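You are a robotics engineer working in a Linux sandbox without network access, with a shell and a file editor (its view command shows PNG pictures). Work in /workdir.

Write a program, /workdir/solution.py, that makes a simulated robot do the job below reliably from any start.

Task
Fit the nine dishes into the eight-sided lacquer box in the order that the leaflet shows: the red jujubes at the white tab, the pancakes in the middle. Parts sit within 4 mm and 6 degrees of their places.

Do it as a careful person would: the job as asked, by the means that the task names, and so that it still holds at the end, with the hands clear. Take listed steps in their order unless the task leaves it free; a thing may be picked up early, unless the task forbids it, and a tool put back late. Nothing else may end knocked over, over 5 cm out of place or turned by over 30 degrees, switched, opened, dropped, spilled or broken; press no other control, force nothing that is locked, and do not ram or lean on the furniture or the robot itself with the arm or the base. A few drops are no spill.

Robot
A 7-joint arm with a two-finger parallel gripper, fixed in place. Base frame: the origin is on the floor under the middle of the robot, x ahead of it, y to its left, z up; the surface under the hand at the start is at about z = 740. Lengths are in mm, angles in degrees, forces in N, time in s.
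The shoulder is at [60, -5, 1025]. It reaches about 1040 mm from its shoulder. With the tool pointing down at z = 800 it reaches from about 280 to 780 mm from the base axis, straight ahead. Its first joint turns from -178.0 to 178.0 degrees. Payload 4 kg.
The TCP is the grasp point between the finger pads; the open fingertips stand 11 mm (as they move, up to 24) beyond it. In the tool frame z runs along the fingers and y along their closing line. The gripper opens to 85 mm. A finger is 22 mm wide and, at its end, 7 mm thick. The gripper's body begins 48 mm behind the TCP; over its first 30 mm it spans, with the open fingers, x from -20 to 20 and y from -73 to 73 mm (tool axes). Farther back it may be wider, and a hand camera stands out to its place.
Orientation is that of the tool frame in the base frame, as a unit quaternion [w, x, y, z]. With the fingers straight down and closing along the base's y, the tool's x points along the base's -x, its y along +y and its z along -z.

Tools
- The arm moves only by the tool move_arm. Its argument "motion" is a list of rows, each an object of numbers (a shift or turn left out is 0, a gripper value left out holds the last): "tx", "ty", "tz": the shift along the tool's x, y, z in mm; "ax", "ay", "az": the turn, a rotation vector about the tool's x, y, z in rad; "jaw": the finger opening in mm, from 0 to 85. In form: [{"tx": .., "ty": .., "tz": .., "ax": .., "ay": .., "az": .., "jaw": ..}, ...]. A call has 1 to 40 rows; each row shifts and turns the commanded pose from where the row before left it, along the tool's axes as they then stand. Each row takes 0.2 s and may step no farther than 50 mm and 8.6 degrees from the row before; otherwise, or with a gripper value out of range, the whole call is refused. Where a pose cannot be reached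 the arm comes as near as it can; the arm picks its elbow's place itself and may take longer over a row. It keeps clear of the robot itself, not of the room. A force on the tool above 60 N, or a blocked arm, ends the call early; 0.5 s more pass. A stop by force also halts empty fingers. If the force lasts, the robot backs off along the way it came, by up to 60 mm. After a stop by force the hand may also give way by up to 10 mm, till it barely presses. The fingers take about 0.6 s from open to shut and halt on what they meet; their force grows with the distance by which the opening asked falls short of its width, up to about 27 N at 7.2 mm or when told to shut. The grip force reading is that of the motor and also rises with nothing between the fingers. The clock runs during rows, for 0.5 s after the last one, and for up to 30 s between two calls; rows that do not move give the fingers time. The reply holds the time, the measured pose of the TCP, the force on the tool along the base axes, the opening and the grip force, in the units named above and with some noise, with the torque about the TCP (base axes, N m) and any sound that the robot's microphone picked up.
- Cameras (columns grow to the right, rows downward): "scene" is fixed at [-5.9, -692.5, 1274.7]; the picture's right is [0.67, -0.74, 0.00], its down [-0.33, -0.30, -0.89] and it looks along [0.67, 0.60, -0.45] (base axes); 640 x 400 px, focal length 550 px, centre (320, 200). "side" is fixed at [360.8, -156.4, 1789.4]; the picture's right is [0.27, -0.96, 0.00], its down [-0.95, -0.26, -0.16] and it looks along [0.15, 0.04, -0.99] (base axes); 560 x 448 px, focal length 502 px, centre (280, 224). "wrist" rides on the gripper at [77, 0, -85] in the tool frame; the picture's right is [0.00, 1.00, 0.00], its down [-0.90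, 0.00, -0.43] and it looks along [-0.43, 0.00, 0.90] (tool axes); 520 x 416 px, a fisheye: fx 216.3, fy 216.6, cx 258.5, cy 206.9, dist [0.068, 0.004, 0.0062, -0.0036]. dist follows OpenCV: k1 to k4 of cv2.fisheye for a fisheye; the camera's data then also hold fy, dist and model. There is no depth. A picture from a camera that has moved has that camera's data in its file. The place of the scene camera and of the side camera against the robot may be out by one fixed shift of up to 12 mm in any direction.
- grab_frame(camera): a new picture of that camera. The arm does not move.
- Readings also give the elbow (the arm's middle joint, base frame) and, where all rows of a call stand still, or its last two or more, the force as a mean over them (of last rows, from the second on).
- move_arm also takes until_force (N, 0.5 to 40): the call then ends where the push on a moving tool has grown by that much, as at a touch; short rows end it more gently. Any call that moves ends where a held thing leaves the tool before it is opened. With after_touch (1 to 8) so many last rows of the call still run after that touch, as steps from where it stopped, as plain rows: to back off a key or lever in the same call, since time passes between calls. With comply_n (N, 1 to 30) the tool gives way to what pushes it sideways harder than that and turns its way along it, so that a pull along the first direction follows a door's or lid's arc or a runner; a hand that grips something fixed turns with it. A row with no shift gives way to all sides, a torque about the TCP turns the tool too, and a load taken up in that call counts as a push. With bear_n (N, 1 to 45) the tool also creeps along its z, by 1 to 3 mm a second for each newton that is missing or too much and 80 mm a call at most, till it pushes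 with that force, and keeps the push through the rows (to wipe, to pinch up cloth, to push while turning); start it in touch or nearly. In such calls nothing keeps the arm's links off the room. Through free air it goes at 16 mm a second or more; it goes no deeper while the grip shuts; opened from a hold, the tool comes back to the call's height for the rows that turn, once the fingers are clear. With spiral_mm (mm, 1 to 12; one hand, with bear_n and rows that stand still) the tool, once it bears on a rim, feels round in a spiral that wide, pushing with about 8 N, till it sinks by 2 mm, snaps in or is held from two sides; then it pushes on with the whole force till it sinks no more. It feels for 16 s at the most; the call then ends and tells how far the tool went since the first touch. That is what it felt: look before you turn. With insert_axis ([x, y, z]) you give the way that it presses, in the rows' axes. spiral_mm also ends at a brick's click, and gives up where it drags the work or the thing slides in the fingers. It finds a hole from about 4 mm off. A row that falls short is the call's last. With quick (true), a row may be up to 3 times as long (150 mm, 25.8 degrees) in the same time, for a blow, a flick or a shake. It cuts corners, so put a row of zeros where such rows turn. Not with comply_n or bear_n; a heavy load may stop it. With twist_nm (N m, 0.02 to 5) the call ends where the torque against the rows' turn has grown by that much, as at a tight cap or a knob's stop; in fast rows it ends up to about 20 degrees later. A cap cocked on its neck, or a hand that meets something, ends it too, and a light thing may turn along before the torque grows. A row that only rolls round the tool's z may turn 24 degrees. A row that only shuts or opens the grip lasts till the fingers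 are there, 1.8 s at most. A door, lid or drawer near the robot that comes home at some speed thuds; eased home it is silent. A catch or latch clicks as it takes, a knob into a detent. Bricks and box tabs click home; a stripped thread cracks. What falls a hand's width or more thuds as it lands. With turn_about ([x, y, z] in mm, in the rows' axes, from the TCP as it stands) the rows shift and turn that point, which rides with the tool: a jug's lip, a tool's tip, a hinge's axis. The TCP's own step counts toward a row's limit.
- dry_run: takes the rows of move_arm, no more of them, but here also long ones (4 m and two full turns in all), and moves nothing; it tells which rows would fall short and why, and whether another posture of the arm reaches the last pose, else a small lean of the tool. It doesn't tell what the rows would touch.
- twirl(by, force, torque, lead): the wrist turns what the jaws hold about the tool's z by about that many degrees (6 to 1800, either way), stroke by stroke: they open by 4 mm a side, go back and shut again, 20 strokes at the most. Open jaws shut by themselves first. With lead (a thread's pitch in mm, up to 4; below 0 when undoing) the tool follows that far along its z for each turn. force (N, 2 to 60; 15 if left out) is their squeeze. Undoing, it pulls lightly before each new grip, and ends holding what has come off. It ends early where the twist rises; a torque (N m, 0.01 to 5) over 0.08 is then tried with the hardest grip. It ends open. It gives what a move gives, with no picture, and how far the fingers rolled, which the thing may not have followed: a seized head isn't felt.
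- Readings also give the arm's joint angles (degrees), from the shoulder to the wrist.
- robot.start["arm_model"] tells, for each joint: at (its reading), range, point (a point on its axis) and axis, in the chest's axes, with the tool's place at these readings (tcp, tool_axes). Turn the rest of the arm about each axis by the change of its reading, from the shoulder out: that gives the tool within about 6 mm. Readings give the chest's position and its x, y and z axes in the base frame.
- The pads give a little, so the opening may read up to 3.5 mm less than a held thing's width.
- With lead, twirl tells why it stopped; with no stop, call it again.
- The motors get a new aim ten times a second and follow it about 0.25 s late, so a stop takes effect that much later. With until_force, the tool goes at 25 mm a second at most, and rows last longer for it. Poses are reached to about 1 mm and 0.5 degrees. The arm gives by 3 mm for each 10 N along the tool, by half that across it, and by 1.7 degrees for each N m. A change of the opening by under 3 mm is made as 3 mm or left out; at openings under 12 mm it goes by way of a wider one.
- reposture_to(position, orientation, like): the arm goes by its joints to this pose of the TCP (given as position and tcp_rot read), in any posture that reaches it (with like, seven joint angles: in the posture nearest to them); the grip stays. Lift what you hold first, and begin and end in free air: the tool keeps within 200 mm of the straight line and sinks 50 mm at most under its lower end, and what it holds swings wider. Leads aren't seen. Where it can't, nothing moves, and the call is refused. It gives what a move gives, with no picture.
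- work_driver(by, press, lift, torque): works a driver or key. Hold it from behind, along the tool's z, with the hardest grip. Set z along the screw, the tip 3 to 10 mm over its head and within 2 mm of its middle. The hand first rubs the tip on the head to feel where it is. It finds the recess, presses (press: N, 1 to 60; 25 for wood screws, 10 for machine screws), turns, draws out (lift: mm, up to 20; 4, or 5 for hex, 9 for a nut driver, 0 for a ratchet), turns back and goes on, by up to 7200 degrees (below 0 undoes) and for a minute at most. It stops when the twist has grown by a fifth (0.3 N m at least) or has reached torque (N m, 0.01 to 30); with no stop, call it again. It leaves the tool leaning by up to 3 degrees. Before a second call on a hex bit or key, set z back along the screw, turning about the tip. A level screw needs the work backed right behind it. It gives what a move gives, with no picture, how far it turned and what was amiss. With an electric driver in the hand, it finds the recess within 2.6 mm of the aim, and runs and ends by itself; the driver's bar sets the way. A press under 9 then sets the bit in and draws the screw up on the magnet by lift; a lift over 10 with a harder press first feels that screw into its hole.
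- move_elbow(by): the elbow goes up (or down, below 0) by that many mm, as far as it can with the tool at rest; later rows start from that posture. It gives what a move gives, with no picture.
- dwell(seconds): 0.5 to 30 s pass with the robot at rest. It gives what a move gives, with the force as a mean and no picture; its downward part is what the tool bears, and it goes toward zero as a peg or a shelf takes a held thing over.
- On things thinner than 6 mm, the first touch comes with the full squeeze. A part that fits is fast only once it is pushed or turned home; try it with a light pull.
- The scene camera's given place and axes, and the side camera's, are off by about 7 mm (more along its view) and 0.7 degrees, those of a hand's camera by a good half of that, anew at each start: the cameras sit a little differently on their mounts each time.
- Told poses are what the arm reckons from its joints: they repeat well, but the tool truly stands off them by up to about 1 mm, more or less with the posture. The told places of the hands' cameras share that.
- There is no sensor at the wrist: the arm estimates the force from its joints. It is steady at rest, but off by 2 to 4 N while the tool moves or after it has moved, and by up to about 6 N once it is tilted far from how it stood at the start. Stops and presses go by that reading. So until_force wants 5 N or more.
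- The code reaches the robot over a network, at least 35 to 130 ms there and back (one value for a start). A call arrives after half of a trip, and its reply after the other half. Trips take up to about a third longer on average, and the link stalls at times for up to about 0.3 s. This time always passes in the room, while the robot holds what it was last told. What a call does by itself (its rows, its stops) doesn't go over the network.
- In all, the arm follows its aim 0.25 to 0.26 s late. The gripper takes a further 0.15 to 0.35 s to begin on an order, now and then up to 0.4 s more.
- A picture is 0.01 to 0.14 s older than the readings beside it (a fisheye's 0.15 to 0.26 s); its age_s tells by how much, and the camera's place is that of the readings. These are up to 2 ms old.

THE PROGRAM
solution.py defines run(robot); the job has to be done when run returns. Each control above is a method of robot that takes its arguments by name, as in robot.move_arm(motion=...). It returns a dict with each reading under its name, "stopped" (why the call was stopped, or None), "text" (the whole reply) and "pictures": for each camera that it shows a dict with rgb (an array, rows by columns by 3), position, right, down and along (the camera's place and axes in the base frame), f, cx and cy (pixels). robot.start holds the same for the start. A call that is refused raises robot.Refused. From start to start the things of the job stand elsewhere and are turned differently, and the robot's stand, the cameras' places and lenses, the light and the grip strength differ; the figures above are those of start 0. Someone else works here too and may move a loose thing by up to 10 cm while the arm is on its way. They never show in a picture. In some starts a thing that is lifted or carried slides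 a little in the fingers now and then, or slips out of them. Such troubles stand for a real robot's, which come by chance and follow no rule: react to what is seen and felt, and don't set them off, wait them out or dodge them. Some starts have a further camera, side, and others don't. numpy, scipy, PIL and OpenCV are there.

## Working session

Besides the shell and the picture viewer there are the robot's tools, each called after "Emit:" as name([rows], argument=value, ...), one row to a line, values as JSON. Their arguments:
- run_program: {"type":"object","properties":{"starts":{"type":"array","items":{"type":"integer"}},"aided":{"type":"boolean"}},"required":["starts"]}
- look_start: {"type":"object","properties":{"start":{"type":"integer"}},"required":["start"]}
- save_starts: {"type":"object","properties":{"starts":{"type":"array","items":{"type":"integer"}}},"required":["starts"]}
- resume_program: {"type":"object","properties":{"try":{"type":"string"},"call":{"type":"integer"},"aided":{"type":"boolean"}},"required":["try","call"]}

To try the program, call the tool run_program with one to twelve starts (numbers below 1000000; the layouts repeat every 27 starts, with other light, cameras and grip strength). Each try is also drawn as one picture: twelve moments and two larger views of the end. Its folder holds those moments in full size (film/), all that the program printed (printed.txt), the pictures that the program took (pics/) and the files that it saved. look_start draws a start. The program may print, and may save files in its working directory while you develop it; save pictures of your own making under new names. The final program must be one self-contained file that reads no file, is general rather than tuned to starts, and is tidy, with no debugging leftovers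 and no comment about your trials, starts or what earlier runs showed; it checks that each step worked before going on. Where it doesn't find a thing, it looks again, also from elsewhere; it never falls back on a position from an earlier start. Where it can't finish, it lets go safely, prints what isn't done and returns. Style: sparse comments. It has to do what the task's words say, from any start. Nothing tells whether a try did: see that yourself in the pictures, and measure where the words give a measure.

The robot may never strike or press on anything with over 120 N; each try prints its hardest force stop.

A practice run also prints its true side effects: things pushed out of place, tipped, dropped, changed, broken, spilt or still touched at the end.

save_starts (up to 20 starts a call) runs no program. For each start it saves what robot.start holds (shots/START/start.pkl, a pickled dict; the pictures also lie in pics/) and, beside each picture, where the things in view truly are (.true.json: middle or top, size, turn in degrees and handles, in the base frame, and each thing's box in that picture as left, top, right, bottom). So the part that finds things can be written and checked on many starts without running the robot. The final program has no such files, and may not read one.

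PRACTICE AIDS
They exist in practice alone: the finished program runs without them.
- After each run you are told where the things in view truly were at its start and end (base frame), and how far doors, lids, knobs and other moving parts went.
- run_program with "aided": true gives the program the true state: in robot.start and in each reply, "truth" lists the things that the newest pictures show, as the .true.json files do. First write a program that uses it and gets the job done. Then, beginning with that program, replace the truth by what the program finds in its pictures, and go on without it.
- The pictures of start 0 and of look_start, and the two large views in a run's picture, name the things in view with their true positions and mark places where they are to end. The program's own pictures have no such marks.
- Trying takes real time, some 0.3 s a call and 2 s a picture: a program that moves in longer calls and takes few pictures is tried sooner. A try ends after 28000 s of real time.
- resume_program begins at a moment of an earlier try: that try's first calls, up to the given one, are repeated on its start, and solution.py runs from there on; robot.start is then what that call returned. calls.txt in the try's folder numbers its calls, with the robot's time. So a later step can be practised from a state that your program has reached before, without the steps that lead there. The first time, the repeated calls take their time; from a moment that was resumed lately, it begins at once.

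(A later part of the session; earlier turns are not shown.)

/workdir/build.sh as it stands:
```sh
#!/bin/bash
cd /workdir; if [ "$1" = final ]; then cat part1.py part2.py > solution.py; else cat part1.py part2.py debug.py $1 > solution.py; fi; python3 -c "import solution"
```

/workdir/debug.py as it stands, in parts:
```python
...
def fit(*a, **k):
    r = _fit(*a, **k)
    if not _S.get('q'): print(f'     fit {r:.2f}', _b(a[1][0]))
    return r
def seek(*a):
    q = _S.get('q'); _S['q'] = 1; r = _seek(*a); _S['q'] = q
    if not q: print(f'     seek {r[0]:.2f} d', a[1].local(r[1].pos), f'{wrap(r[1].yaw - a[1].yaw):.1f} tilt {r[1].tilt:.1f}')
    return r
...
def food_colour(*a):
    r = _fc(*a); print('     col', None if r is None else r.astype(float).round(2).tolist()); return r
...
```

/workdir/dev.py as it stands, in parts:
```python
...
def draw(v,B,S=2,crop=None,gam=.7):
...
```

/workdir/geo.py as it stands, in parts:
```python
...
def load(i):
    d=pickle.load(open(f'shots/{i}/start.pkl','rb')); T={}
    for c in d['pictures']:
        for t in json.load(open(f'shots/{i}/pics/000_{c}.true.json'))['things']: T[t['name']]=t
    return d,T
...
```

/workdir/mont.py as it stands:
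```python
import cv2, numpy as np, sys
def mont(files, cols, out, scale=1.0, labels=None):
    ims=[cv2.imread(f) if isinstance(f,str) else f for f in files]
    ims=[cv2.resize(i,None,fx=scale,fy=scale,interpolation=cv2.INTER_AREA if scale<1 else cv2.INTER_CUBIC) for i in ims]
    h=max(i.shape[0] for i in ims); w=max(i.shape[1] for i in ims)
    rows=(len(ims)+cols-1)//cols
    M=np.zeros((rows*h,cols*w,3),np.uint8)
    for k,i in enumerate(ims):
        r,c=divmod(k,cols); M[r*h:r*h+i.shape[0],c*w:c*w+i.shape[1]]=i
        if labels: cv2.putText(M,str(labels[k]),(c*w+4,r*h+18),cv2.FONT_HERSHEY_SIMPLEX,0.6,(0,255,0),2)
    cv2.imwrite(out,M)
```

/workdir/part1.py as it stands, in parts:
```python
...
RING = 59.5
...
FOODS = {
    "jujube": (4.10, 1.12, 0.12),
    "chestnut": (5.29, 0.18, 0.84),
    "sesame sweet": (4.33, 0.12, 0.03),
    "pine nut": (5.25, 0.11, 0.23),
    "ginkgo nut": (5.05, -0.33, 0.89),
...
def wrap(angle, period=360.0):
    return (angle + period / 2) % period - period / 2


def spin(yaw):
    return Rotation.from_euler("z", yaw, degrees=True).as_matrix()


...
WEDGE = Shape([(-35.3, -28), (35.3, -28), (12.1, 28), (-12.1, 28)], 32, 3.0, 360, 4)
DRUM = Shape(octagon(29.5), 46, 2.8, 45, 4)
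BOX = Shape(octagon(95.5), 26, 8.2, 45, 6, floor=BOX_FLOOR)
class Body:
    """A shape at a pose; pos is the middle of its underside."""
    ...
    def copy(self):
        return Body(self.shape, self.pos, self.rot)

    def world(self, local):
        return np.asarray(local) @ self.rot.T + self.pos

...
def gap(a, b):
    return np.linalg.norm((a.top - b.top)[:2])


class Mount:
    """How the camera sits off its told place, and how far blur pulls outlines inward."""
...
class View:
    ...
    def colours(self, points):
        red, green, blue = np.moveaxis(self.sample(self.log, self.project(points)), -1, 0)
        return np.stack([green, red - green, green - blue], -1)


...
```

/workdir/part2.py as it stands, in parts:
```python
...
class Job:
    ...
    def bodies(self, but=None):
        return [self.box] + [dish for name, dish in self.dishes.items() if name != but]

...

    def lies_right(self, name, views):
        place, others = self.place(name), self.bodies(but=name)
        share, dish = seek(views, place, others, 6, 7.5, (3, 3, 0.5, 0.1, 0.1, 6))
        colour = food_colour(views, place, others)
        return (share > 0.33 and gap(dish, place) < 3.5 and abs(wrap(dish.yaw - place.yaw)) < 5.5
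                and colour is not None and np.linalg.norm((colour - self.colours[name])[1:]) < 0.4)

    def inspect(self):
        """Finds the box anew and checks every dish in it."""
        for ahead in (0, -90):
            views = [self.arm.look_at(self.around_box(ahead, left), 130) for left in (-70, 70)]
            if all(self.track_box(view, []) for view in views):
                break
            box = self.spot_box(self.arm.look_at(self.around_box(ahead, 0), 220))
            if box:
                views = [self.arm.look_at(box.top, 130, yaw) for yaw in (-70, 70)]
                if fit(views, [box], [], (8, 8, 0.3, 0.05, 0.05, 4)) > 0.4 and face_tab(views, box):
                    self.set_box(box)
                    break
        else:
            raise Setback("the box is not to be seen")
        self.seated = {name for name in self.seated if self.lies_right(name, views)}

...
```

```bash
cd /workdir; for s in 0 13; do echo == $s; grep -nE "^(PREP|IDENT|SIGHT|CAN|SPOT|INSPECT|LIES .* False|HOLD .* False|BOX False|[a-z ]+:|Stopped|CRASH)|^      [a-z]" runs/010_start$s/printed.txt | cut -c1-150 | head -70; done
```

```text
== 0
44:IDENT [7, 8, 9, 10] 
45:      jujube [ 689.9 -238.6  744.3] y-168.8 t0.5 [4.21, 1.17, 0.22] 
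46:      chestnut [671.7 138.3 743.7] y-127.8 t0.4 [5.4, 0.13, 0.83] 
47:      sesame sweet [536.2 145.9 743.9] y-13.1 t0.7 [4.53, 0.18, 0.13] 
48:      pine nut [ 530.1 -241.7  743.9] y71.1 t0.3 [5.31, 0.14, 0.31] 
49:      ginkgo nut [709.2 230.6 743.7] y-92.3 t0.6 [5.09, -0.27, 1.03] 
50:      persimmon [ 533.6 -411.7  744. ] y-98.9 t0.4 [4.93, 0.61, 0.79] 
51:      walnut [ 667.8 -421.9  744.4] y-142.2 t0.2 [4.51, 0.51, 0.54] 
52:      rice puff [542.  262.1 743.7] y76.6 t0.2 [5.19, 0.35, -0.05] 
53:      pancake [ 611.7 -325.2  744.1] y11.2 t0.1 [5.54, 0.02, 0.14]
55:PREP [ 0.2  1.2 -2.1] [-0.45, -0.08, -0.19] 0.16 box [638.1 -43.1 740. ] y-89.9 t0.0 wood [5.04, 0.31, 0.41]
66:SIGHT jujube True [ 690.  -237.7  744.3] y-169.0 t0.0
75:CAN jujube True
107:SIGHT chestnut True [671.4 138.9 744.8] y-127.8 t0.0
116:CAN chestnut True
138:LIES chestnut False
153:INSPECT 2
164:SIGHT sesame sweet True [536.2 145.6 744.3] y-12.8 t0.0
174:CAN sesame sweet True
206:SIGHT pine nut True [ 530.2 -241.8  744.4] y71.5 t0.0
215:CAN pine nut True
247:SIGHT ginkgo nut True [708.6 231.2 744.7] y-91.9 t0.0
256:CAN ginkgo nut True
288:SIGHT persimmon True [ 534.4 -412.3  743.2] y-98.7 t0.0
297:CAN persimmon True
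329:SIGHT walnut True [ 668.2 -421.9  744.7] y-142.0 t0.0
339:CAN walnut False
340:SPOT walnut [ 399.  -286.3  744. ]
356:SIGHT walnut True [ 400.1 -286.2  740.6] y-143.3 t0.0
365:CAN walnut True
397:SIGHT rice puff True [541.5 261.5 743.5] y77.2 t0.0
406:CAN rice puff True
438:SIGHT pancake True [ 612.2 -325.   744.8] y11.5 t0.0
447:CAN pancake True
502:LIES jujube False
503:INSPECT 8
513:SIGHT jujube True [578.1 -42.1 756.4] y-90.7 t3.1
515:jujube: the fingers have no room
548:INSPECT 8
558:SIGHT jujube True [578.4 -42.7 757.4] y-90.8 t4.1
560:jujube: the fingers have no room
593:INSPECT 8
603:SIGHT jujube True [578.4 -42.  756.4] y-90.8 t4.6
605:jujube: the fingers have no room
634:LIES rice puff False
638:INSPECT 7
648:SIGHT jujube True [579.7 -40.2 758.4] y-90.0 t5.0
650:jujube: the fingers have no room
680:INSPECT 7
690:SIGHT jujube True [578.3 -41.3 761.6] y-89.4 t5.5
692:jujube: the fingers have no room
722:INSPECT 7
732:SIGHT jujube True [578.  -41.2 761.3] y-90.2 t5.2
734:jujube: the fingers have no room
764:INSPECT 7
774:SIGHT jujube True [578.8 -43.6 762.9] y-89.1 t4.1
776:jujube: the fingers have no room
806:INSPECT 7
816:SIGHT jujube True [578.6 -41.8 762.5] y-90.4 t4.5
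818:jujube: the fingers have no room
848:INSPECT 7
858:SIGHT jujube True [579.  -42.9 762.5] y-89.0 t4.0
860:jujube: the fingers have no room
890:INSPECT 7
900:SIGHT jujube True [578.5 -41.4 762. ] y-90.4 t3.7
902:jujube: the fingers have no room
932:INSPECT 7
942:SIGHT jujube True [578.5 -43.5 762.6] y-90.7 t3.4
944:jujube: the fingers have no room
974:INSPECT 7
== 13
44:IDENT [7, 8, 9, 10] 
45:      jujube [ 417.7 -625.2  743.9] y136.7 t0.0 [4.08, 1.13, 0.14] 
46:      chestnut [ 683.6 -333.7  745. ] y-169.2 t1.3 [5.33, 0.15, 0.83] 
47:      sesame sweet [ 586.1 -238.2  743.6] y-54.5 t0.3 [4.63, 0.1, 0.05] 
48:      pine nut [ 321.9 -497.2  743.4] y16.8 t0.4 [5.28, 0.1, 0.23] 
49:      ginkgo nut [ 773.3 -278.   743. ] y-79.3 t0.5 [5.2, -0.33, 0.92] 
50:      persimmon [ 185.8 -599.1  744.7] y-153.2 t0.1 [5.03, 0.47, 0.66] 
51:      walnut [ 271.  -738.7  745.6] y172.3 t0.2 [4.32, 0.45, 0.46] 
52:      rice puff [ 667.6 -155.1  741.9] y35.6 t0.5 [5.2, 0.34, -0.12] 
53:      pancake [ 300.9 -612.7  742.3] y0.4 t0.5 [5.45, 0.04, 0.05]
55:PREP [ 3.9 -2.1  6.3] [0.11, -0.34, 0.08] 0.17 box [ 528.7 -444.2  740. ] y-136.8 t0.0 wood [5.17, 0.24, 0.32]
66:SIGHT jujube True [ 417.9 -625.4  744.3] y136.1 t0.0
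76:CAN jujube True
108:SIGHT chestnut True [ 683.7 -332.6  745.6] y-170.2 t0.0
117:CAN chestnut True
138:LIES chestnut False
153:INSPECT 2
164:SIGHT sesame sweet True [ 586.2 -237.8  744.3] y-54.9 t0.0
174:CAN sesame sweet True
206:SIGHT pine nut True [ 323.1 -496.6  744.5] y16.7 t0.0
216:CAN pine nut True
262:SIGHT ginkgo nut True [ 772.7 -277.5  743.1] y-78.9 t0.0
272:CAN ginkgo nut False
273:SPOT ginkgo nut [532.8 -90.3 744. ]
289:SIGHT ginkgo nut True [533.1 -90.9 740.4] y-78.4 t0.0
299:CAN ginkgo nut True
331:SIGHT persimmon True [ 186.6 -597.6  743.9] y-153.7 t0.0
340:CAN persimmon True
372:SIGHT walnut True [ 269.6 -738.6  744.8] y171.4 t0.0
382:CAN walnut False
383:SPOT walnut [ 243.8 -395.2  744. ]
399:SIGHT walnut True [ 244.6 -395.4  740.3] y171.7 t0.0
408:CAN walnut True
440:SIGHT rice puff True [ 668.3 -155.2  743.6] y35.0 t0.0
449:CAN rice puff True
481:SIGHT pancake True [ 301.8 -612.1  744.4] y1.5 t0.0
490:CAN pancake True
545:LIES jujube False
546:INSPECT 8
556:SIGHT jujube True [ 489.1 -398.2  753.4] y-136.3 t3.4
558:jujube: the fingers have no room
591:INSPECT 8
601:SIGHT jujube True [ 487.6 -397.8  751.6] y-137.1 t3.8
603:jujube: the fingers have no room
636:INSPECT 8
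646:SIGHT jujube True [ 487.2 -400.1  752. ] y-138.6 t3.9
648:jujube: the fingers have no room
681:INSPECT 8
691:SIGHT jujube True [ 488.  -398.9  751.2] y-140.0 t4.4
693:jujube: the fingers have no room
726:INSPECT 8
736:SIGHT jujube True [ 487.7 -398.   750.9] y-136.3 t4.0
738:jujube: the fingers have no room
771:INSPECT 8
781:SIGHT jujube True [ 487.6 -397.2  751.8] y-137.6 t3.8
783:jujube: the fingers have no room
816:INSPECT 8
826:SIGHT jujube True [ 488.2 -397.7  750.9] y-138.8 t5.0
828:jujube: the fingers have no room
861:INSPECT 8
871:SIGHT jujube True [ 487.1 -397.1  751.8] y-136.9 t4.9
873:jujube: the fingers have no room
906:INSPECT 8
916:SIGHT jujube True [ 488.1 -397.2  753.6] y-136.1 t5.4
918:jujube: the fingers have no room
951:INSPECT 8
961:SIGHT jujube True [ 486.8 -397.2  751.7] y-137.7 t5.3
963:jujube: the fingers have no room
996:INSPECT 8
1006:SIGHT jujube True [ 487.  -399.5  752. ] y-139.3 t5.1
```

```bash
cd /workdir; for s in 0 13; do echo == $s; grep -B2 -E "^LIES" runs/010_start$s/printed.txt | grep -v '^--' | paste - - - | tr -s ' \t' ' ' | cut -c1-150 | head -40; done
```

```text
== 0
 seek 0.54 d [-1.9 -0.6 -0.1] -1.0 tilt 0.0 col [3.62, 1.28, 0.28] LIES jujube True
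 seek 0.68 d [ 1.3 -0.7 -0.2] -0.2 tilt 0.0 col [4.65, 0.37, 1.21] LIES chestnut False
 seek 0.82 d [0.1 0.3 0. ] 0.6 tilt 0.0 col [5.19, 0.3, 1.08] LIES chestnut True
 seek 0.69 d [ 0.2 0.5 -0.1] -0.5 tilt 0.0 col [4.18, 1.19, 0.23] LIES jujube True
 seek 0.70 d [ 0.7 -0.5 -0.1] 1.4 tilt 0.0 col [4.23, 0.18, 0.14] LIES sesame sweet True
 seek 0.65 d [-0.2 -0.3 0.2] 0.7 tilt 0.0 col [4.54, 0.25, 0.4] LIES pine nut True
 seek 0.53 d [ 0.9 -0.7 0.1] -0.3 tilt 0.0 col [4.63, -0.27, 1.03] LIES ginkgo nut True
 seek 0.66 d [0.2 0.5 0. ] -2.9 tilt 0.0 col [4.44, 0.77, 0.9] LIES persimmon True
 seek 0.74 d [-1.3 -0.3 -0.1] -1.2 tilt 0.0 col [4.29, 0.5, 0.5] LIES walnut True
 seek 0.69 d [-0.7 0. -0. ] -3.4 tilt 0.0 col [4.47, 0.6, -0.07] LIES rice puff True
 seek 0.68 d [ 0.2 -0.2 0.2] -1.7 tilt 0.0 col [5.38, 0.13, 0.17] LIES pancake True
 seek 0.89 d [-0.5 0.2 0.1] 0.9 tilt 0.0 col [5.24, 0.18, 0.34] LIES pine nut True
 seek 0.89 d [0.5 0.7 0.4] -0.7 tilt 0.0 col [4.86, 0.65, 0.75] LIES persimmon True
 seek 0.71 d [-1. 0. -0.7] 0.8 tilt 0.0 col [4.23, 0.48, 0.5] LIES walnut True
 seek 0.54 d [1. 0.1 0.3] -1.1 tilt 0.0 col [5.05, -0.26, 1.05] LIES ginkgo nut True
 seek 0.86 d [ 0.2 -0.1 0. ] 1.1 tilt 0.0 col [5.14, 0.31, 1.13] LIES chestnut True
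 seek 0.96 d [-0.1 0.3 0.2] 0.6 tilt 0.0 col [4.22, 0.18, 0.14] LIES sesame sweet True
 seek 0.64 d [-1.4 -1.2 -0.4] 0.1 tilt 0.0 col [4.92, 0.51, -0.05] LIES rice puff True
 seek 0.67 d [ 0.3 -0. 0.8] 0.9 tilt 0.0 col [5.53, 0.04, 0.12] LIES pancake True
 seek 0.67 d [-5.9 -0.2 -0. ] 0.5 tilt 0.0 col [4.18, 1.18, 0.23] LIES jujube False
 seek 0.81 d [-0.5 0.2 0.1] 0.3 tilt 0.0 col [5.28, 0.17, 0.33] LIES pine nut True
 seek 0.80 d [-0.2 -0.2 -0.1] 0.0 tilt 0.0 col [4.88, 0.65, 0.75] LIES persimmon True
 seek 0.68 d [-1.6 -0. -0.6] 0.2 tilt 0.0 col [4.27, 0.49, 0.5] LIES walnut True
 seek 0.54 d [ 0.7 -0.1 0.2] -1.8 tilt 0.0 col [5.09, -0.27, 1.06] LIES ginkgo nut True
 seek 0.98 d [-0.3 0.4 0.2] 0.3 tilt 0.0 col [5.19, 0.3, 1.13] LIES chestnut True
 seek 0.96 d [-0.4 0.5 0.2] 0.2 tilt 0.0 col [4.25, 0.18, 0.14] LIES sesame sweet True
 seek 0.63 d [-0.6 0.6 0.5] -0.3 tilt 0.0 col [4.96, 0.5, -0.04] LIES rice puff True
 seek 0.66 d [0. 0.3 0.7] -0.3 tilt 0.0 col [5.55, 0.02, 0.11] LIES pancake True
 seek 0.64 d [-0.7 -0. -0.1] 0.7 tilt 0.0 col [5.25, 0.18, 0.33] LIES pine nut True
 seek 0.78 d [-0.5 0.3 0. ] 0.2 tilt 0.0 col [4.9, 0.65, 0.76] LIES persimmon True
 seek 0.83 d [-2. -0.8 -0.1] -0.6 tilt 0.0 col [4.27, 0.49, 0.5] LIES walnut True
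 seek 0.55 d [ 0.1 -1. 0.2] 0.2 tilt 0.0 col [5.08, -0.27, 1.06] LIES ginkgo nut True
 seek 0.93 d [ 0.5 -0.1 -0.1] 0.5 tilt 0.0 col [5.16, 0.31, 1.12] LIES chestnut True
 seek 0.86 d [-0.2 -0.1 -0.1] 0.2 tilt 0.0 col [4.22, 0.18, 0.14] LIES sesame sweet True
 seek 0.70 d [-3. 0.4 -0.1] 0.9 tilt 0.0 col [4.96, 0.5, -0.04] LIES rice puff True
 seek 0.69 d [0.4 0.4 0.5] 0.1 tilt 0.0 col [5.54, 0.02, 0.13] LIES pancake True
 seek 0.81 d [-0.6 0.2 0.1] 0.4 tilt 0.0 col [5.18, 0.18, 0.34] LIES pine nut True
 seek 0.93 d [-0. 0.5 0.4] -1.0 tilt 0.0 col [4.82, 0.65, 0.76] LIES persimmon True
 seek 0.66 d [-1.7 -0.1 -0.5] 0.7 tilt 0.0 col [4.17, 0.49, 0.5] LIES walnut True
 seek 0.55 d [ 0.3 -0.5 0.1] -0.5 tilt 0.0 col [5.0, -0.27, 1.07] LIES ginkgo nut True
== 13
 seek 0.57 d [ 0.8 -0.5 0.1] -0.4 tilt 0.0 col [3.81, 1.21, 0.16] LIES jujube True
 seek 0.56 d [0.3 0.2 0.1] 1.3 tilt 0.0 col [4.45, 0.32, 1.22] LIES chestnut False
 seek 0.72 d [1.2 0.6 0.2] 0.8 tilt 0.0 col [5.31, 0.21, 0.96] LIES chestnut True
 seek 0.68 d [-0.4 -0. -0.2] -0.4 tilt 0.0 col [4.32, 1.1, 0.13] LIES jujube True
 seek 0.82 d [-0.1 -0.2 0.2] 1.0 tilt 0.0 col [4.19, 0.11, 0.06] LIES sesame sweet True
 seek 0.60 d [ 0.9 -0.2 0.1] 0.4 tilt 0.0 col [4.47, 0.18, 0.3] LIES pine nut True
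 seek 0.51 d [ 0.5 -0.1 0.2] 0.1 tilt 0.0 col [4.59, -0.34, 0.99] LIES ginkgo nut True
 seek 0.60 d [-0.2 0.1 0.1] -2.1 tilt 0.0 col [4.36, 0.71, 0.78] LIES persimmon True
 seek 0.81 d [-1.5 -0.4 -0.1] -0.8 tilt 0.0 col [4.07, 0.43, 0.41] LIES walnut True
 seek 0.78 d [-0.8 0.8 0. ] 1.7 tilt 0.0 col [4.43, 0.56, -0.13] LIES rice puff True
 seek 0.72 d [-0.2 -0.5 0.2] -1.0 tilt 0.0 col [5.25, 0.1, 0.11] LIES pancake True
 seek 0.78 d [ 0.2 -0.4 0.4] -0.0 tilt 0.0 col [5.19, -0.32, 0.94] LIES ginkgo nut True
 seek 0.72 d [ 0.1 -0.2 0.6] -0.0 tilt 0.0 col [5.56, 0.0, 0.02] LIES pancake True
 seek 0.82 d [-0.5 0.3 -0.2] 0.7 tilt 0.0 col [5.02, 0.43, -0.11] LIES rice puff True
 seek 0.81 d [0.6 0.1 0.2] 0.2 tilt 0.0 col [5.34, 0.11, 0.25] LIES pine nut True
 seek 0.91 d [-0.2 0.2 -0.2] 0.3 tilt 0.0 col [5.02, 0.53, 0.65] LIES persimmon True
 seek 0.73 d [ 0.4 -0.1 0.3] 0.5 tilt 0.0 col [5.31, 0.22, 0.99] LIES chestnut True
 seek 0.85 d [-0.5 -0.3 0.2] 0.6 tilt 0.0 col [4.35, 0.11, 0.05] LIES sesame sweet True
 seek 0.71 d [-0.7 -0.3 0.2] 0.1 tilt 0.0 col [4.42, 0.41, 0.4] LIES walnut True
 seek 0.75 d [-6.3 -0.2 -0. ] 0.1 tilt 0.0 col [4.31, 1.11, 0.13] LIES jujube False
 seek 0.85 d [ 0. -0.5 0.4] 0.0 tilt 0.0 col [5.22, -0.32, 0.95] LIES ginkgo nut True
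 seek 0.72 d [0. 0.1 0.5] 0.8 tilt 0.0 col [5.56, 0.0, 0.0] LIES pancake True
 seek 0.92 d [-0.8 1.2 0.2] -0.6 tilt 0.0 col [5.05, 0.42, -0.11] LIES rice puff True
 seek 0.67 d [ 0.5 -0.1 0. ] -0.3 tilt 0.0 col [5.36, 0.11, 0.25] LIES pine nut True
 seek 0.73 d [-0.5 0.1 -0. ] 0.3 tilt 0.0 col [5.06, 0.5, 0.65] LIES persimmon True
 seek 0.71 d [0.1 0.1 0.2] 0.2 tilt 0.0 col [5.33, 0.2, 0.97] LIES chestnut True
 seek 0.78 d [-0.6 -0.2 0.1] -0.2 tilt 0.0 col [4.38, 0.11, 0.06] LIES sesame sweet True
 seek 0.72 d [-0.7 1.9 -0.2] 0.3 tilt 0.0 col [4.46, 0.41, 0.41] LIES walnut True
 seek 0.74 d [ 0.2 -0.4 0.4] -0.0 tilt 0.0 col [5.23, -0.32, 0.94] LIES ginkgo nut True
 seek 0.77 d [ 0.2 -0.1 0.3] -0.6 tilt 0.0 col [5.56, 0.01, 0.03] LIES pancake True
 seek 0.87 d [-0.5 0.4 -0.1] -0.2 tilt 0.0 col [4.97, 0.44, -0.11] LIES rice puff True
 seek 0.71 d [ 0.4 -0.1 -0.1] -0.3 tilt 0.0 col [5.39, 0.09, 0.25] LIES pine nut True
 seek 0.84 d [-0.7 0.7 -0. ] -0.0 tilt 0.0 col [4.99, 0.56, 0.65] LIES persimmon True
 seek 0.69 d [ 0.1 -0. 0.1] 0.7 tilt 0.0 col [5.32, 0.22, 0.98] LIES chestnut True
 seek 0.80 d [-0.6 -0.5 -0.2] -0.3 tilt 0.0 col [4.37, 0.11, 0.06] LIES sesame sweet True
 seek 0.71 d [-1.9 0.8 -0.1] 3.6 tilt 0.0 col [4.39, 0.41, 0.4] LIES walnut True
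 seek 0.84 d [ 0.2 -0.4 0.3] -0.3 tilt 0.0 col [5.19, -0.32, 0.95] LIES ginkgo nut True
 seek 0.74 d [-0.1 -0.2 0.6] -0.4 tilt 0.0 col [5.56, 0.0, 0.02] LIES pancake True
 seek 0.80 d [-1. 0.2 -0.1] 0.4 tilt 0.0 col [5.0, 0.44, -0.11] LIES rice puff True
 seek 0.74 d [0.5 0.2 0.1] -0.0 tilt 0.0 col [5.34, 0.11, 0.25] LIES pine nut True
```

```bash
cd /workdir; sed -n 468,503p runs/010_start0/printed.txt | cut -c1-170 | head -12; cat > dv.py <<'E'
from dev import *
def loadv(d,n):
    r=pickle.load(open(f'{d}/v_{n:03d}.pkl','rb')); m=Mount(); m.offset,m.bleed=r['mount']
    return View(r['cam'],r['pos'],r['rot'],r['opening'],m),r
def bodies_of(r):
    B={k:Body(DRUM if k=='pancake' else WEDGE,*p) for k,p in r['dishes'].items()}
    if r['box']: B['box']=Body(BOX,*r['box'])
    return B
E
python3 - <<'E'
from dv import *
ims=[]
import re
for n in (64,65):
    v,r=loadv('runs/010_start0',n); B=bodies_of(r)
    ims.append(draw(v,[],4,(B['box'].top,100)))
    ims.append(draw(v,B.values(),4,(B['box'].top,100)))
mont(ims,2,'v/a.png',0.9)
E
```

```text
   mv t339 [ 578.5 -102.2  900.   -11.2    0.    -0. ] err[-0.3 -0.4 -0.6 -0.1  0.1 -0. ] F[ 0.4 -0.5  0.1] w85.3 j[-22  81 -12]  
   look 61
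   mv t341 [587.9  24.2 900.    2.6   0.   -0. ] err[-0.4  0.8  0.4  0.   0.2  0.1] F[-0.5 -0.2  0.5] w85.3 j[-26  81 -14]  
   look 62
     fit 0.81 [637.9 -43.1 740.1] y-90.9 t0.0
BOX True [637.9 -43.1 740. ] y-90.9 t0.0
     fit 0.75 [638.  -43.5 740.1] y-91.0 t0.0
BOX True [638.  -43.5 740. ] y-91.0 t0.0
     seek 0.89 d [-0.5  0.2  0.1] 0.9 tilt 0.0
     col [5.24, 0.18, 0.34]
LIES pine nut True
     seek 0.89 d [0.5 0.7 0.4] -0.7 tilt 0.0
```

```bash
cd /workdir; python3 - <<'E'
from dv import *
ims=[]
for n in (61,62):
    v,r=loadv('runs/010_start0',n); B=bodies_of(r)
    ims.append(draw(v,[],4,(B['box'].top,110)))
    ims.append(draw(v,B.values(),4,(B['box'].top,110)))
mont(ims,2,'v/a.png',0.85)
E
```

```text
(no output)
```

View /workdir/v/a.png

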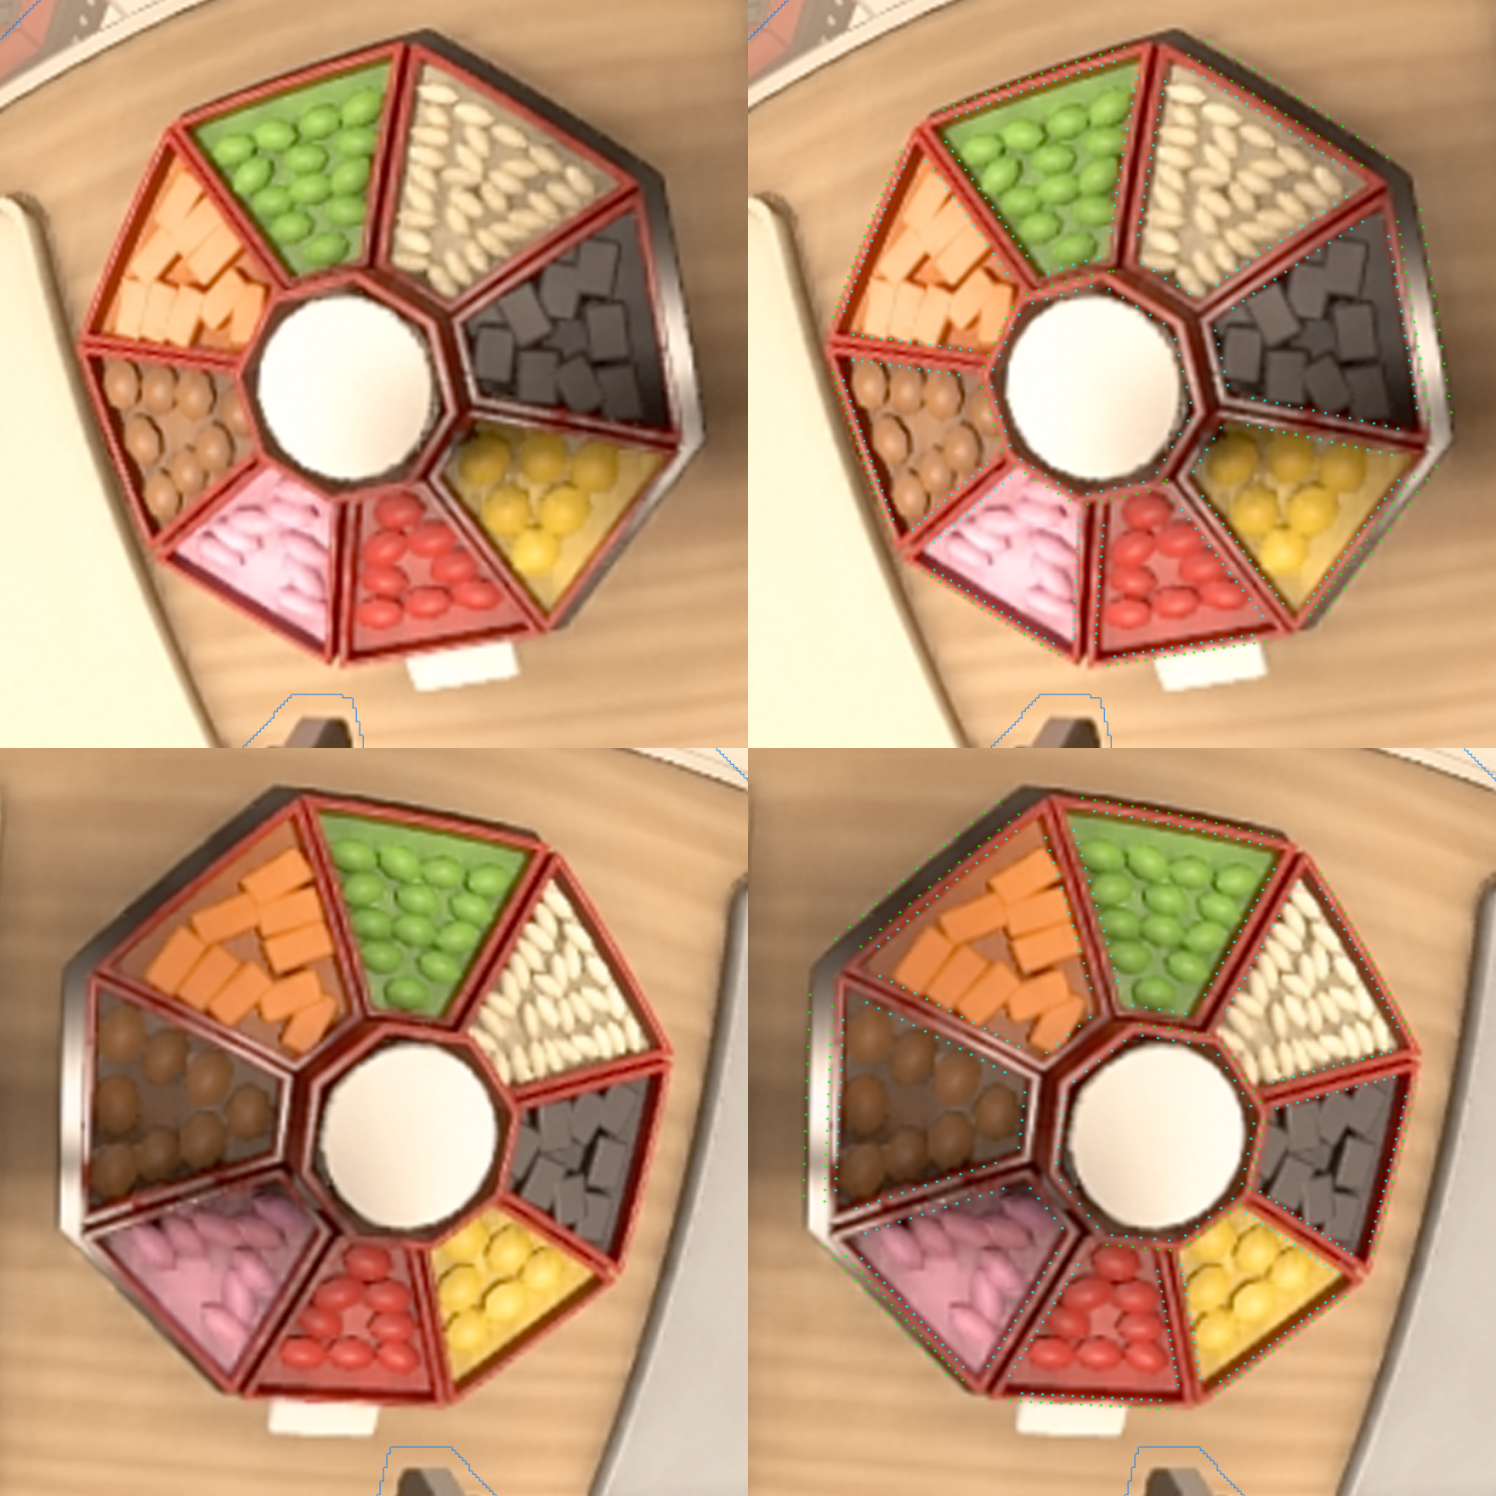

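```bash
cd /workdir; cat > t7.py <<'E'
from dv import *
import re,os
# for each LIES call: local fit vs wide seek, plus response to wrong nominal places
for d in sys.argv[1:]:
    L=open(d+'/printed.txt').read().split('\n'); looks=[]; todo=[]
    for l in L:
        m=re.match(r'\s+look (\d+)',l)
        if m: looks.append(int(m[1]))
        if l.startswith('INSPECT'): todo.append(tuple(looks[-2:]))
    for t in todo[:3]:
        vs=[loadv(d,n) for n in t]; r=vs[-1][1]; B=bodies_of(r); vs=[v for v,_ in vs]
        out=[]
        for n in FOODS:
            if np.linalg.norm((B[n].pos-B['box'].pos)[:2])>80: continue
            O=[b for k,b in B.items() if k!=n]
            k=list(FOODS).index(n); turn=spin(45*k)
            pl=Body(B[n].shape,B['box'].world(turn@[0,-RING*(k<8),12]),B['box'].rot@turn)
            s=''
            for off in ((0,0,0),(5,0,0),(0,5,0),(0,0,8)):
                b=Body(pl.shape,pl.world(off),pl.rot); b0=b.copy()
                sh=fit(vs,[b],O,(1.5,1.5,0.5,0.1,0.1,2),(2,1.5,1.5))
                s+=f' | {sh:.2f} {gap(b,b0):.1f} {wrap(b.yaw-b0.yaw):4.1f}'
            print(d[-8:],t,f'{n:13s}',s)
E
python3 t7.py runs/010_start0 runs/010_start13 runs/010_start2 | head -70
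```

```text
0_start0 (21, 22) jujube         | 0.69 0.6 -0.2 | 0.72 4.1 -0.5 | 0.69 4.8 -0.3 | 0.45 3.5 -0.4
0_start0 (21, 22) chestnut       | 0.75 0.4  0.8 | 0.51 1.1  0.6 | 0.61 4.6  0.2 | 0.48 1.5  0.3
0_start0 (61, 62) jujube         | 0.67 2.0  0.3 | 0.66 2.5  0.3 | 0.72 4.5  0.2 | 0.33 3.1  0.8
0_start0 (61, 62) chestnut       | 0.80 0.9  0.7 | 0.80 3.9  0.6 | 0.95 4.6  0.5 | 0.47 2.1 -0.7
0_start0 (61, 62) sesame sweet   | 0.76 0.3  0.7 | 0.70 3.9  0.2 | 0.82 3.4  0.1 | 0.59 0.8  0.2
0_start0 (61, 62) pine nut       | 0.78 0.7  0.6 | 0.50 0.5  0.6 | 0.42 4.1  0.7 | 0.48 0.3  0.6
0_start0 (61, 62) ginkgo nut     | 0.52 0.6 -0.2 | 0.43 1.1  0.4 | 0.59 4.6 -0.2 | 0.60 2.5  0.3
0_start0 (61, 62) persimmon      | 0.94 0.2 -0.0 | 0.64 0.3  0.2 | 0.88 4.0 -0.4 | 0.55 0.3  0.2
0_start0 (61, 62) walnut         | 0.60 1.3  0.3 | 0.41 0.6  1.0 | 0.72 2.8 -0.5 | 0.56 1.8  0.8
0_start0 (61, 62) rice puff      | 0.65 1.4 -0.5 | 0.60 0.3 -0.7 | 0.21 1.4  0.3 | 0.41 0.5  1.0
0_start0 (61, 62) pancake        | 0.65 0.7 -0.1 | 0.24 1.2  0.3 | 0.38 1.3 -1.6 | 0.28 1.7  1.2
0_start0 (65, 66) jujube         | 0.68 1.9  0.4 | 0.69 2.7  0.2 | 0.63 5.1  0.8 | 0.66 3.8  0.2
0_start0 (65, 66) chestnut       | 0.92 0.1  0.7 | 0.61 0.5  1.1 | 0.32 1.5  0.1 | 0.57 1.8  1.1
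0_start0 (65, 66) sesame sweet   | 0.94 0.3  0.5 | 0.55 0.2  0.3 | 0.80 3.3 -0.3 | 0.46 1.0  0.6
0_start0 (65, 66) pine nut       | 0.86 0.5  0.6 | 0.51 0.9  0.8 | 0.73 4.2  0.5 | 0.47 0.5  0.5
0_start0 (65, 66) ginkgo nut     | 0.41 0.4  0.2 | 0.39 0.7  0.4 | 0.47 4.1 -0.2 | 0.60 2.5  0.4
0_start0 (65, 66) persimmon      | 0.92 0.3 -0.0 | 0.64 0.5 -0.2 | 0.86 3.9 -0.0 | 0.53 0.7  0.3
0_start0 (65, 66) walnut         | 0.61 1.0  0.4 | 0.41 0.3  0.3 | 0.68 3.2 -0.4 | 0.56 1.4  1.2
0_start0 (65, 66) rice puff      | 0.50 1.1 -0.8 | 0.43 0.8 -0.6 | 0.21 1.7  0.4 | 0.42 0.7  0.9
0_start0 (65, 66) pancake        | 0.66 0.3  0.1 | 0.22 1.0  0.6 | 0.31 0.9 -0.9 | 0.43 2.6  0.4
_start13 (21, 22) jujube         | 0.72 0.8 -0.2 | 0.60 1.4 -0.1 | 0.71 4.1 -0.4 | 0.26 2.5 -0.4
_start13 (21, 22) chestnut       | 0.70 2.0  0.9 | 0.72 3.2  0.8 | 0.36 1.3  2.0 | 0.42 1.9  0.1
_start13 (66, 67) jujube         | 0.79 0.3 -0.3 | 0.72 2.6 -0.6 | 0.59 4.5  0.4 | 0.20 0.4 -0.3
_start13 (66, 67) chestnut       | 0.86 0.3  0.3 | 0.72 4.0  0.1 | 0.78 4.8  0.4 | 0.49 1.4 -0.3
_start13 (66, 67) sesame sweet   | 0.83 0.8  0.3 | 0.54 1.0  0.2 | 0.79 3.5  0.3 | 0.51 0.6  0.4
_start13 (66, 67) pine nut       | 0.86 0.5  0.2 | 0.64 1.9  0.1 | 0.65 3.4  0.6 | 0.53 0.8  0.3
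_start13 (66, 67) ginkgo nut     | 0.72 0.3  0.1 | 0.47 0.9  0.2 | 0.66 4.5  0.0 | 0.62 2.3  0.3
_start13 (66, 67) persimmon      | 0.90 0.2  0.1 | 0.64 0.4  0.2 | 0.89 3.9 -0.1 | 0.57 0.6  0.2
_start13 (66, 67) walnut         | 0.72 0.9 -0.2 | 0.55 0.5 -0.3 | 0.71 3.0  0.5 | 0.53 0.7  0.4
_start13 (66, 67) rice puff      | 0.70 0.8  0.4 | 0.67 0.2  0.4 | 0.83 4.1 -0.1 | 0.41 1.4  0.8
_start13 (66, 67) pancake        | 0.73 0.4  0.3 | 0.25 0.3  0.5 | 0.40 1.5 -0.1 | 0.40 1.9 -1.0
_start13 (70, 71) jujube         | 0.72 0.4  0.4 | 0.73 2.4  0.1 | 0.81 4.8  0.2 | 0.23 0.2  0.2
_start13 (70, 71) chestnut       | 0.71 0.3  0.5 | 0.70 3.7  0.2 | 0.25 1.4 -0.2 | 0.49 1.7 -0.3
_start13 (70, 71) sesame sweet   | 0.78 0.5  0.4 | 0.63 3.9  0.2 | 0.73 3.3  0.5 | 0.44 0.3  0.3
_start13 (70, 71) pine nut       | 0.70 0.7  0.2 | 0.56 1.3  0.3 | 0.56 2.8  0.7 | 0.59 0.3  0.6
_start13 (70, 71) ginkgo nut     | 0.73 0.5  0.1 | 0.47 0.7  0.4 | 0.57 4.7 -0.1 | 0.68 2.0  0.4
_start13 (70, 71) persimmon      | 0.84 0.2  0.6 | 0.66 0.3  0.6 | 0.81 4.2 -0.4 | 0.51 1.1  0.4
_start13 (70, 71) walnut         | 0.74 1.0  0.1 | 0.56 0.5  0.2 | 0.73 3.1  0.6 | 0.60 1.0  0.6
_start13 (70, 71) rice puff      | 0.87 0.5  0.5 | 0.66 0.3  0.6 | 0.32 1.9  0.2 | 0.39 1.5  1.0
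_start13 (70, 71) pancake        | 0.69 0.1  0.5 | 0.25 1.2  0.1 | 0.43 1.1  0.7 | 0.34 1.5 -0.9
0_start2 (62, 63) jujube         | 0.64 0.2 -0.6 | 0.62 1.4 -0.6 | 0.67 4.5 -0.5 | 0.62 4.2 -0.4
0_start2 (62, 63) chestnut       | 0.92 0.5  0.3 | 0.73 3.4  0.2 | 0.88 4.4  0.2 | 0.35 1.5 -0.5
0_start2 (62, 63) sesame sweet   | 0.86 0.2 -0.1 | 0.66 4.4 -0.3 | 0.80 3.7 -1.0 | 0.42 0.4 -0.0
0_start2 (62, 63) pine nut       | 0.62 0.5  0.1 | 0.46 1.0  0.1 | 0.64 4.5  0.2 | 0.41 0.3  0.3
0_start2 (62, 63) ginkgo nut     | 0.58 0.8 -0.0 | 0.42 1.2 -0.2 | 0.57 4.8 -0.1 | 0.50 1.9  0.0
0_start2 (62, 63) persimmon      | 0.78 0.3  0.2 | 0.59 0.4  0.1 | 0.81 4.8  0.1 | 0.47 0.4  0.1
0_start2 (62, 63) walnut         | 0.96 0.2  0.2 | 0.68 3.8  0.2 | 0.95 4.8  0.3 | 0.44 1.2  0.4
0_start2 (62, 63) rice puff      | 0.66 0.8 -0.7 | 0.58 0.4 -1.2 | 0.62 3.8 -0.4 | 0.38 1.2  0.0
0_start2 (62, 63) pancake        | 0.63 0.2  0.2 | 0.17 0.5  0.1 | 0.29 0.6 -0.2 | 0.27 2.1  0.8
```

```bash
cd /workdir; python3 - <<'E'
s=open('part2.py').read()
old=s[s.index("    def lies_right"):s.index("    def inspect")]
new='''    def lies_right(self, name, views):
        """Whether the dish fits the views in its place, and hardly better anywhere near it."""
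        place, others = self.place(name), self.bodies(but=name)
        dish = place.copy()
        share = fit(views, [dish], others, (1.5, 1.5, 0.5, 0.1, 0.1, 2), (2, 1.5, 1.5))
        best, rival = seek(views, place, others, 6, 7.5, (3, 3, 0.5, 0.1, 0.1, 6))
        if best > share + 0.15:
            share, dish = best, rival
        colour = food_colour(views, place, others)
        return (share > 0.33 and gap(dish, place) < 3.5 and abs(wrap(dish.yaw - place.yaw)) < 5.5
                and colour is not None and np.linalg.norm((colour - self.colours[name])[1:]) < 0.6)

'''
open('part2.py','w').write(s.replace(old,new))
E
./build.sh
cat > sm.sh <<'E'
#!/bin/bash
# summary of runs
for d in "$@"; do echo "== $d"; grep -E "^(SPOT|INSPECT|SIGHT .* False|LIES .* False|HOLD .* False|BOX False|[a-z ]+:|Stopped|CRASH|RESULT|END|Not in|All nine)|left the tool|sound|blocked|above 60" $d/printed.txt | cut -c1-${W:-170} | head -${N:-40}; done
E
chmod +x sm.sh
```

```text
(no output)
```

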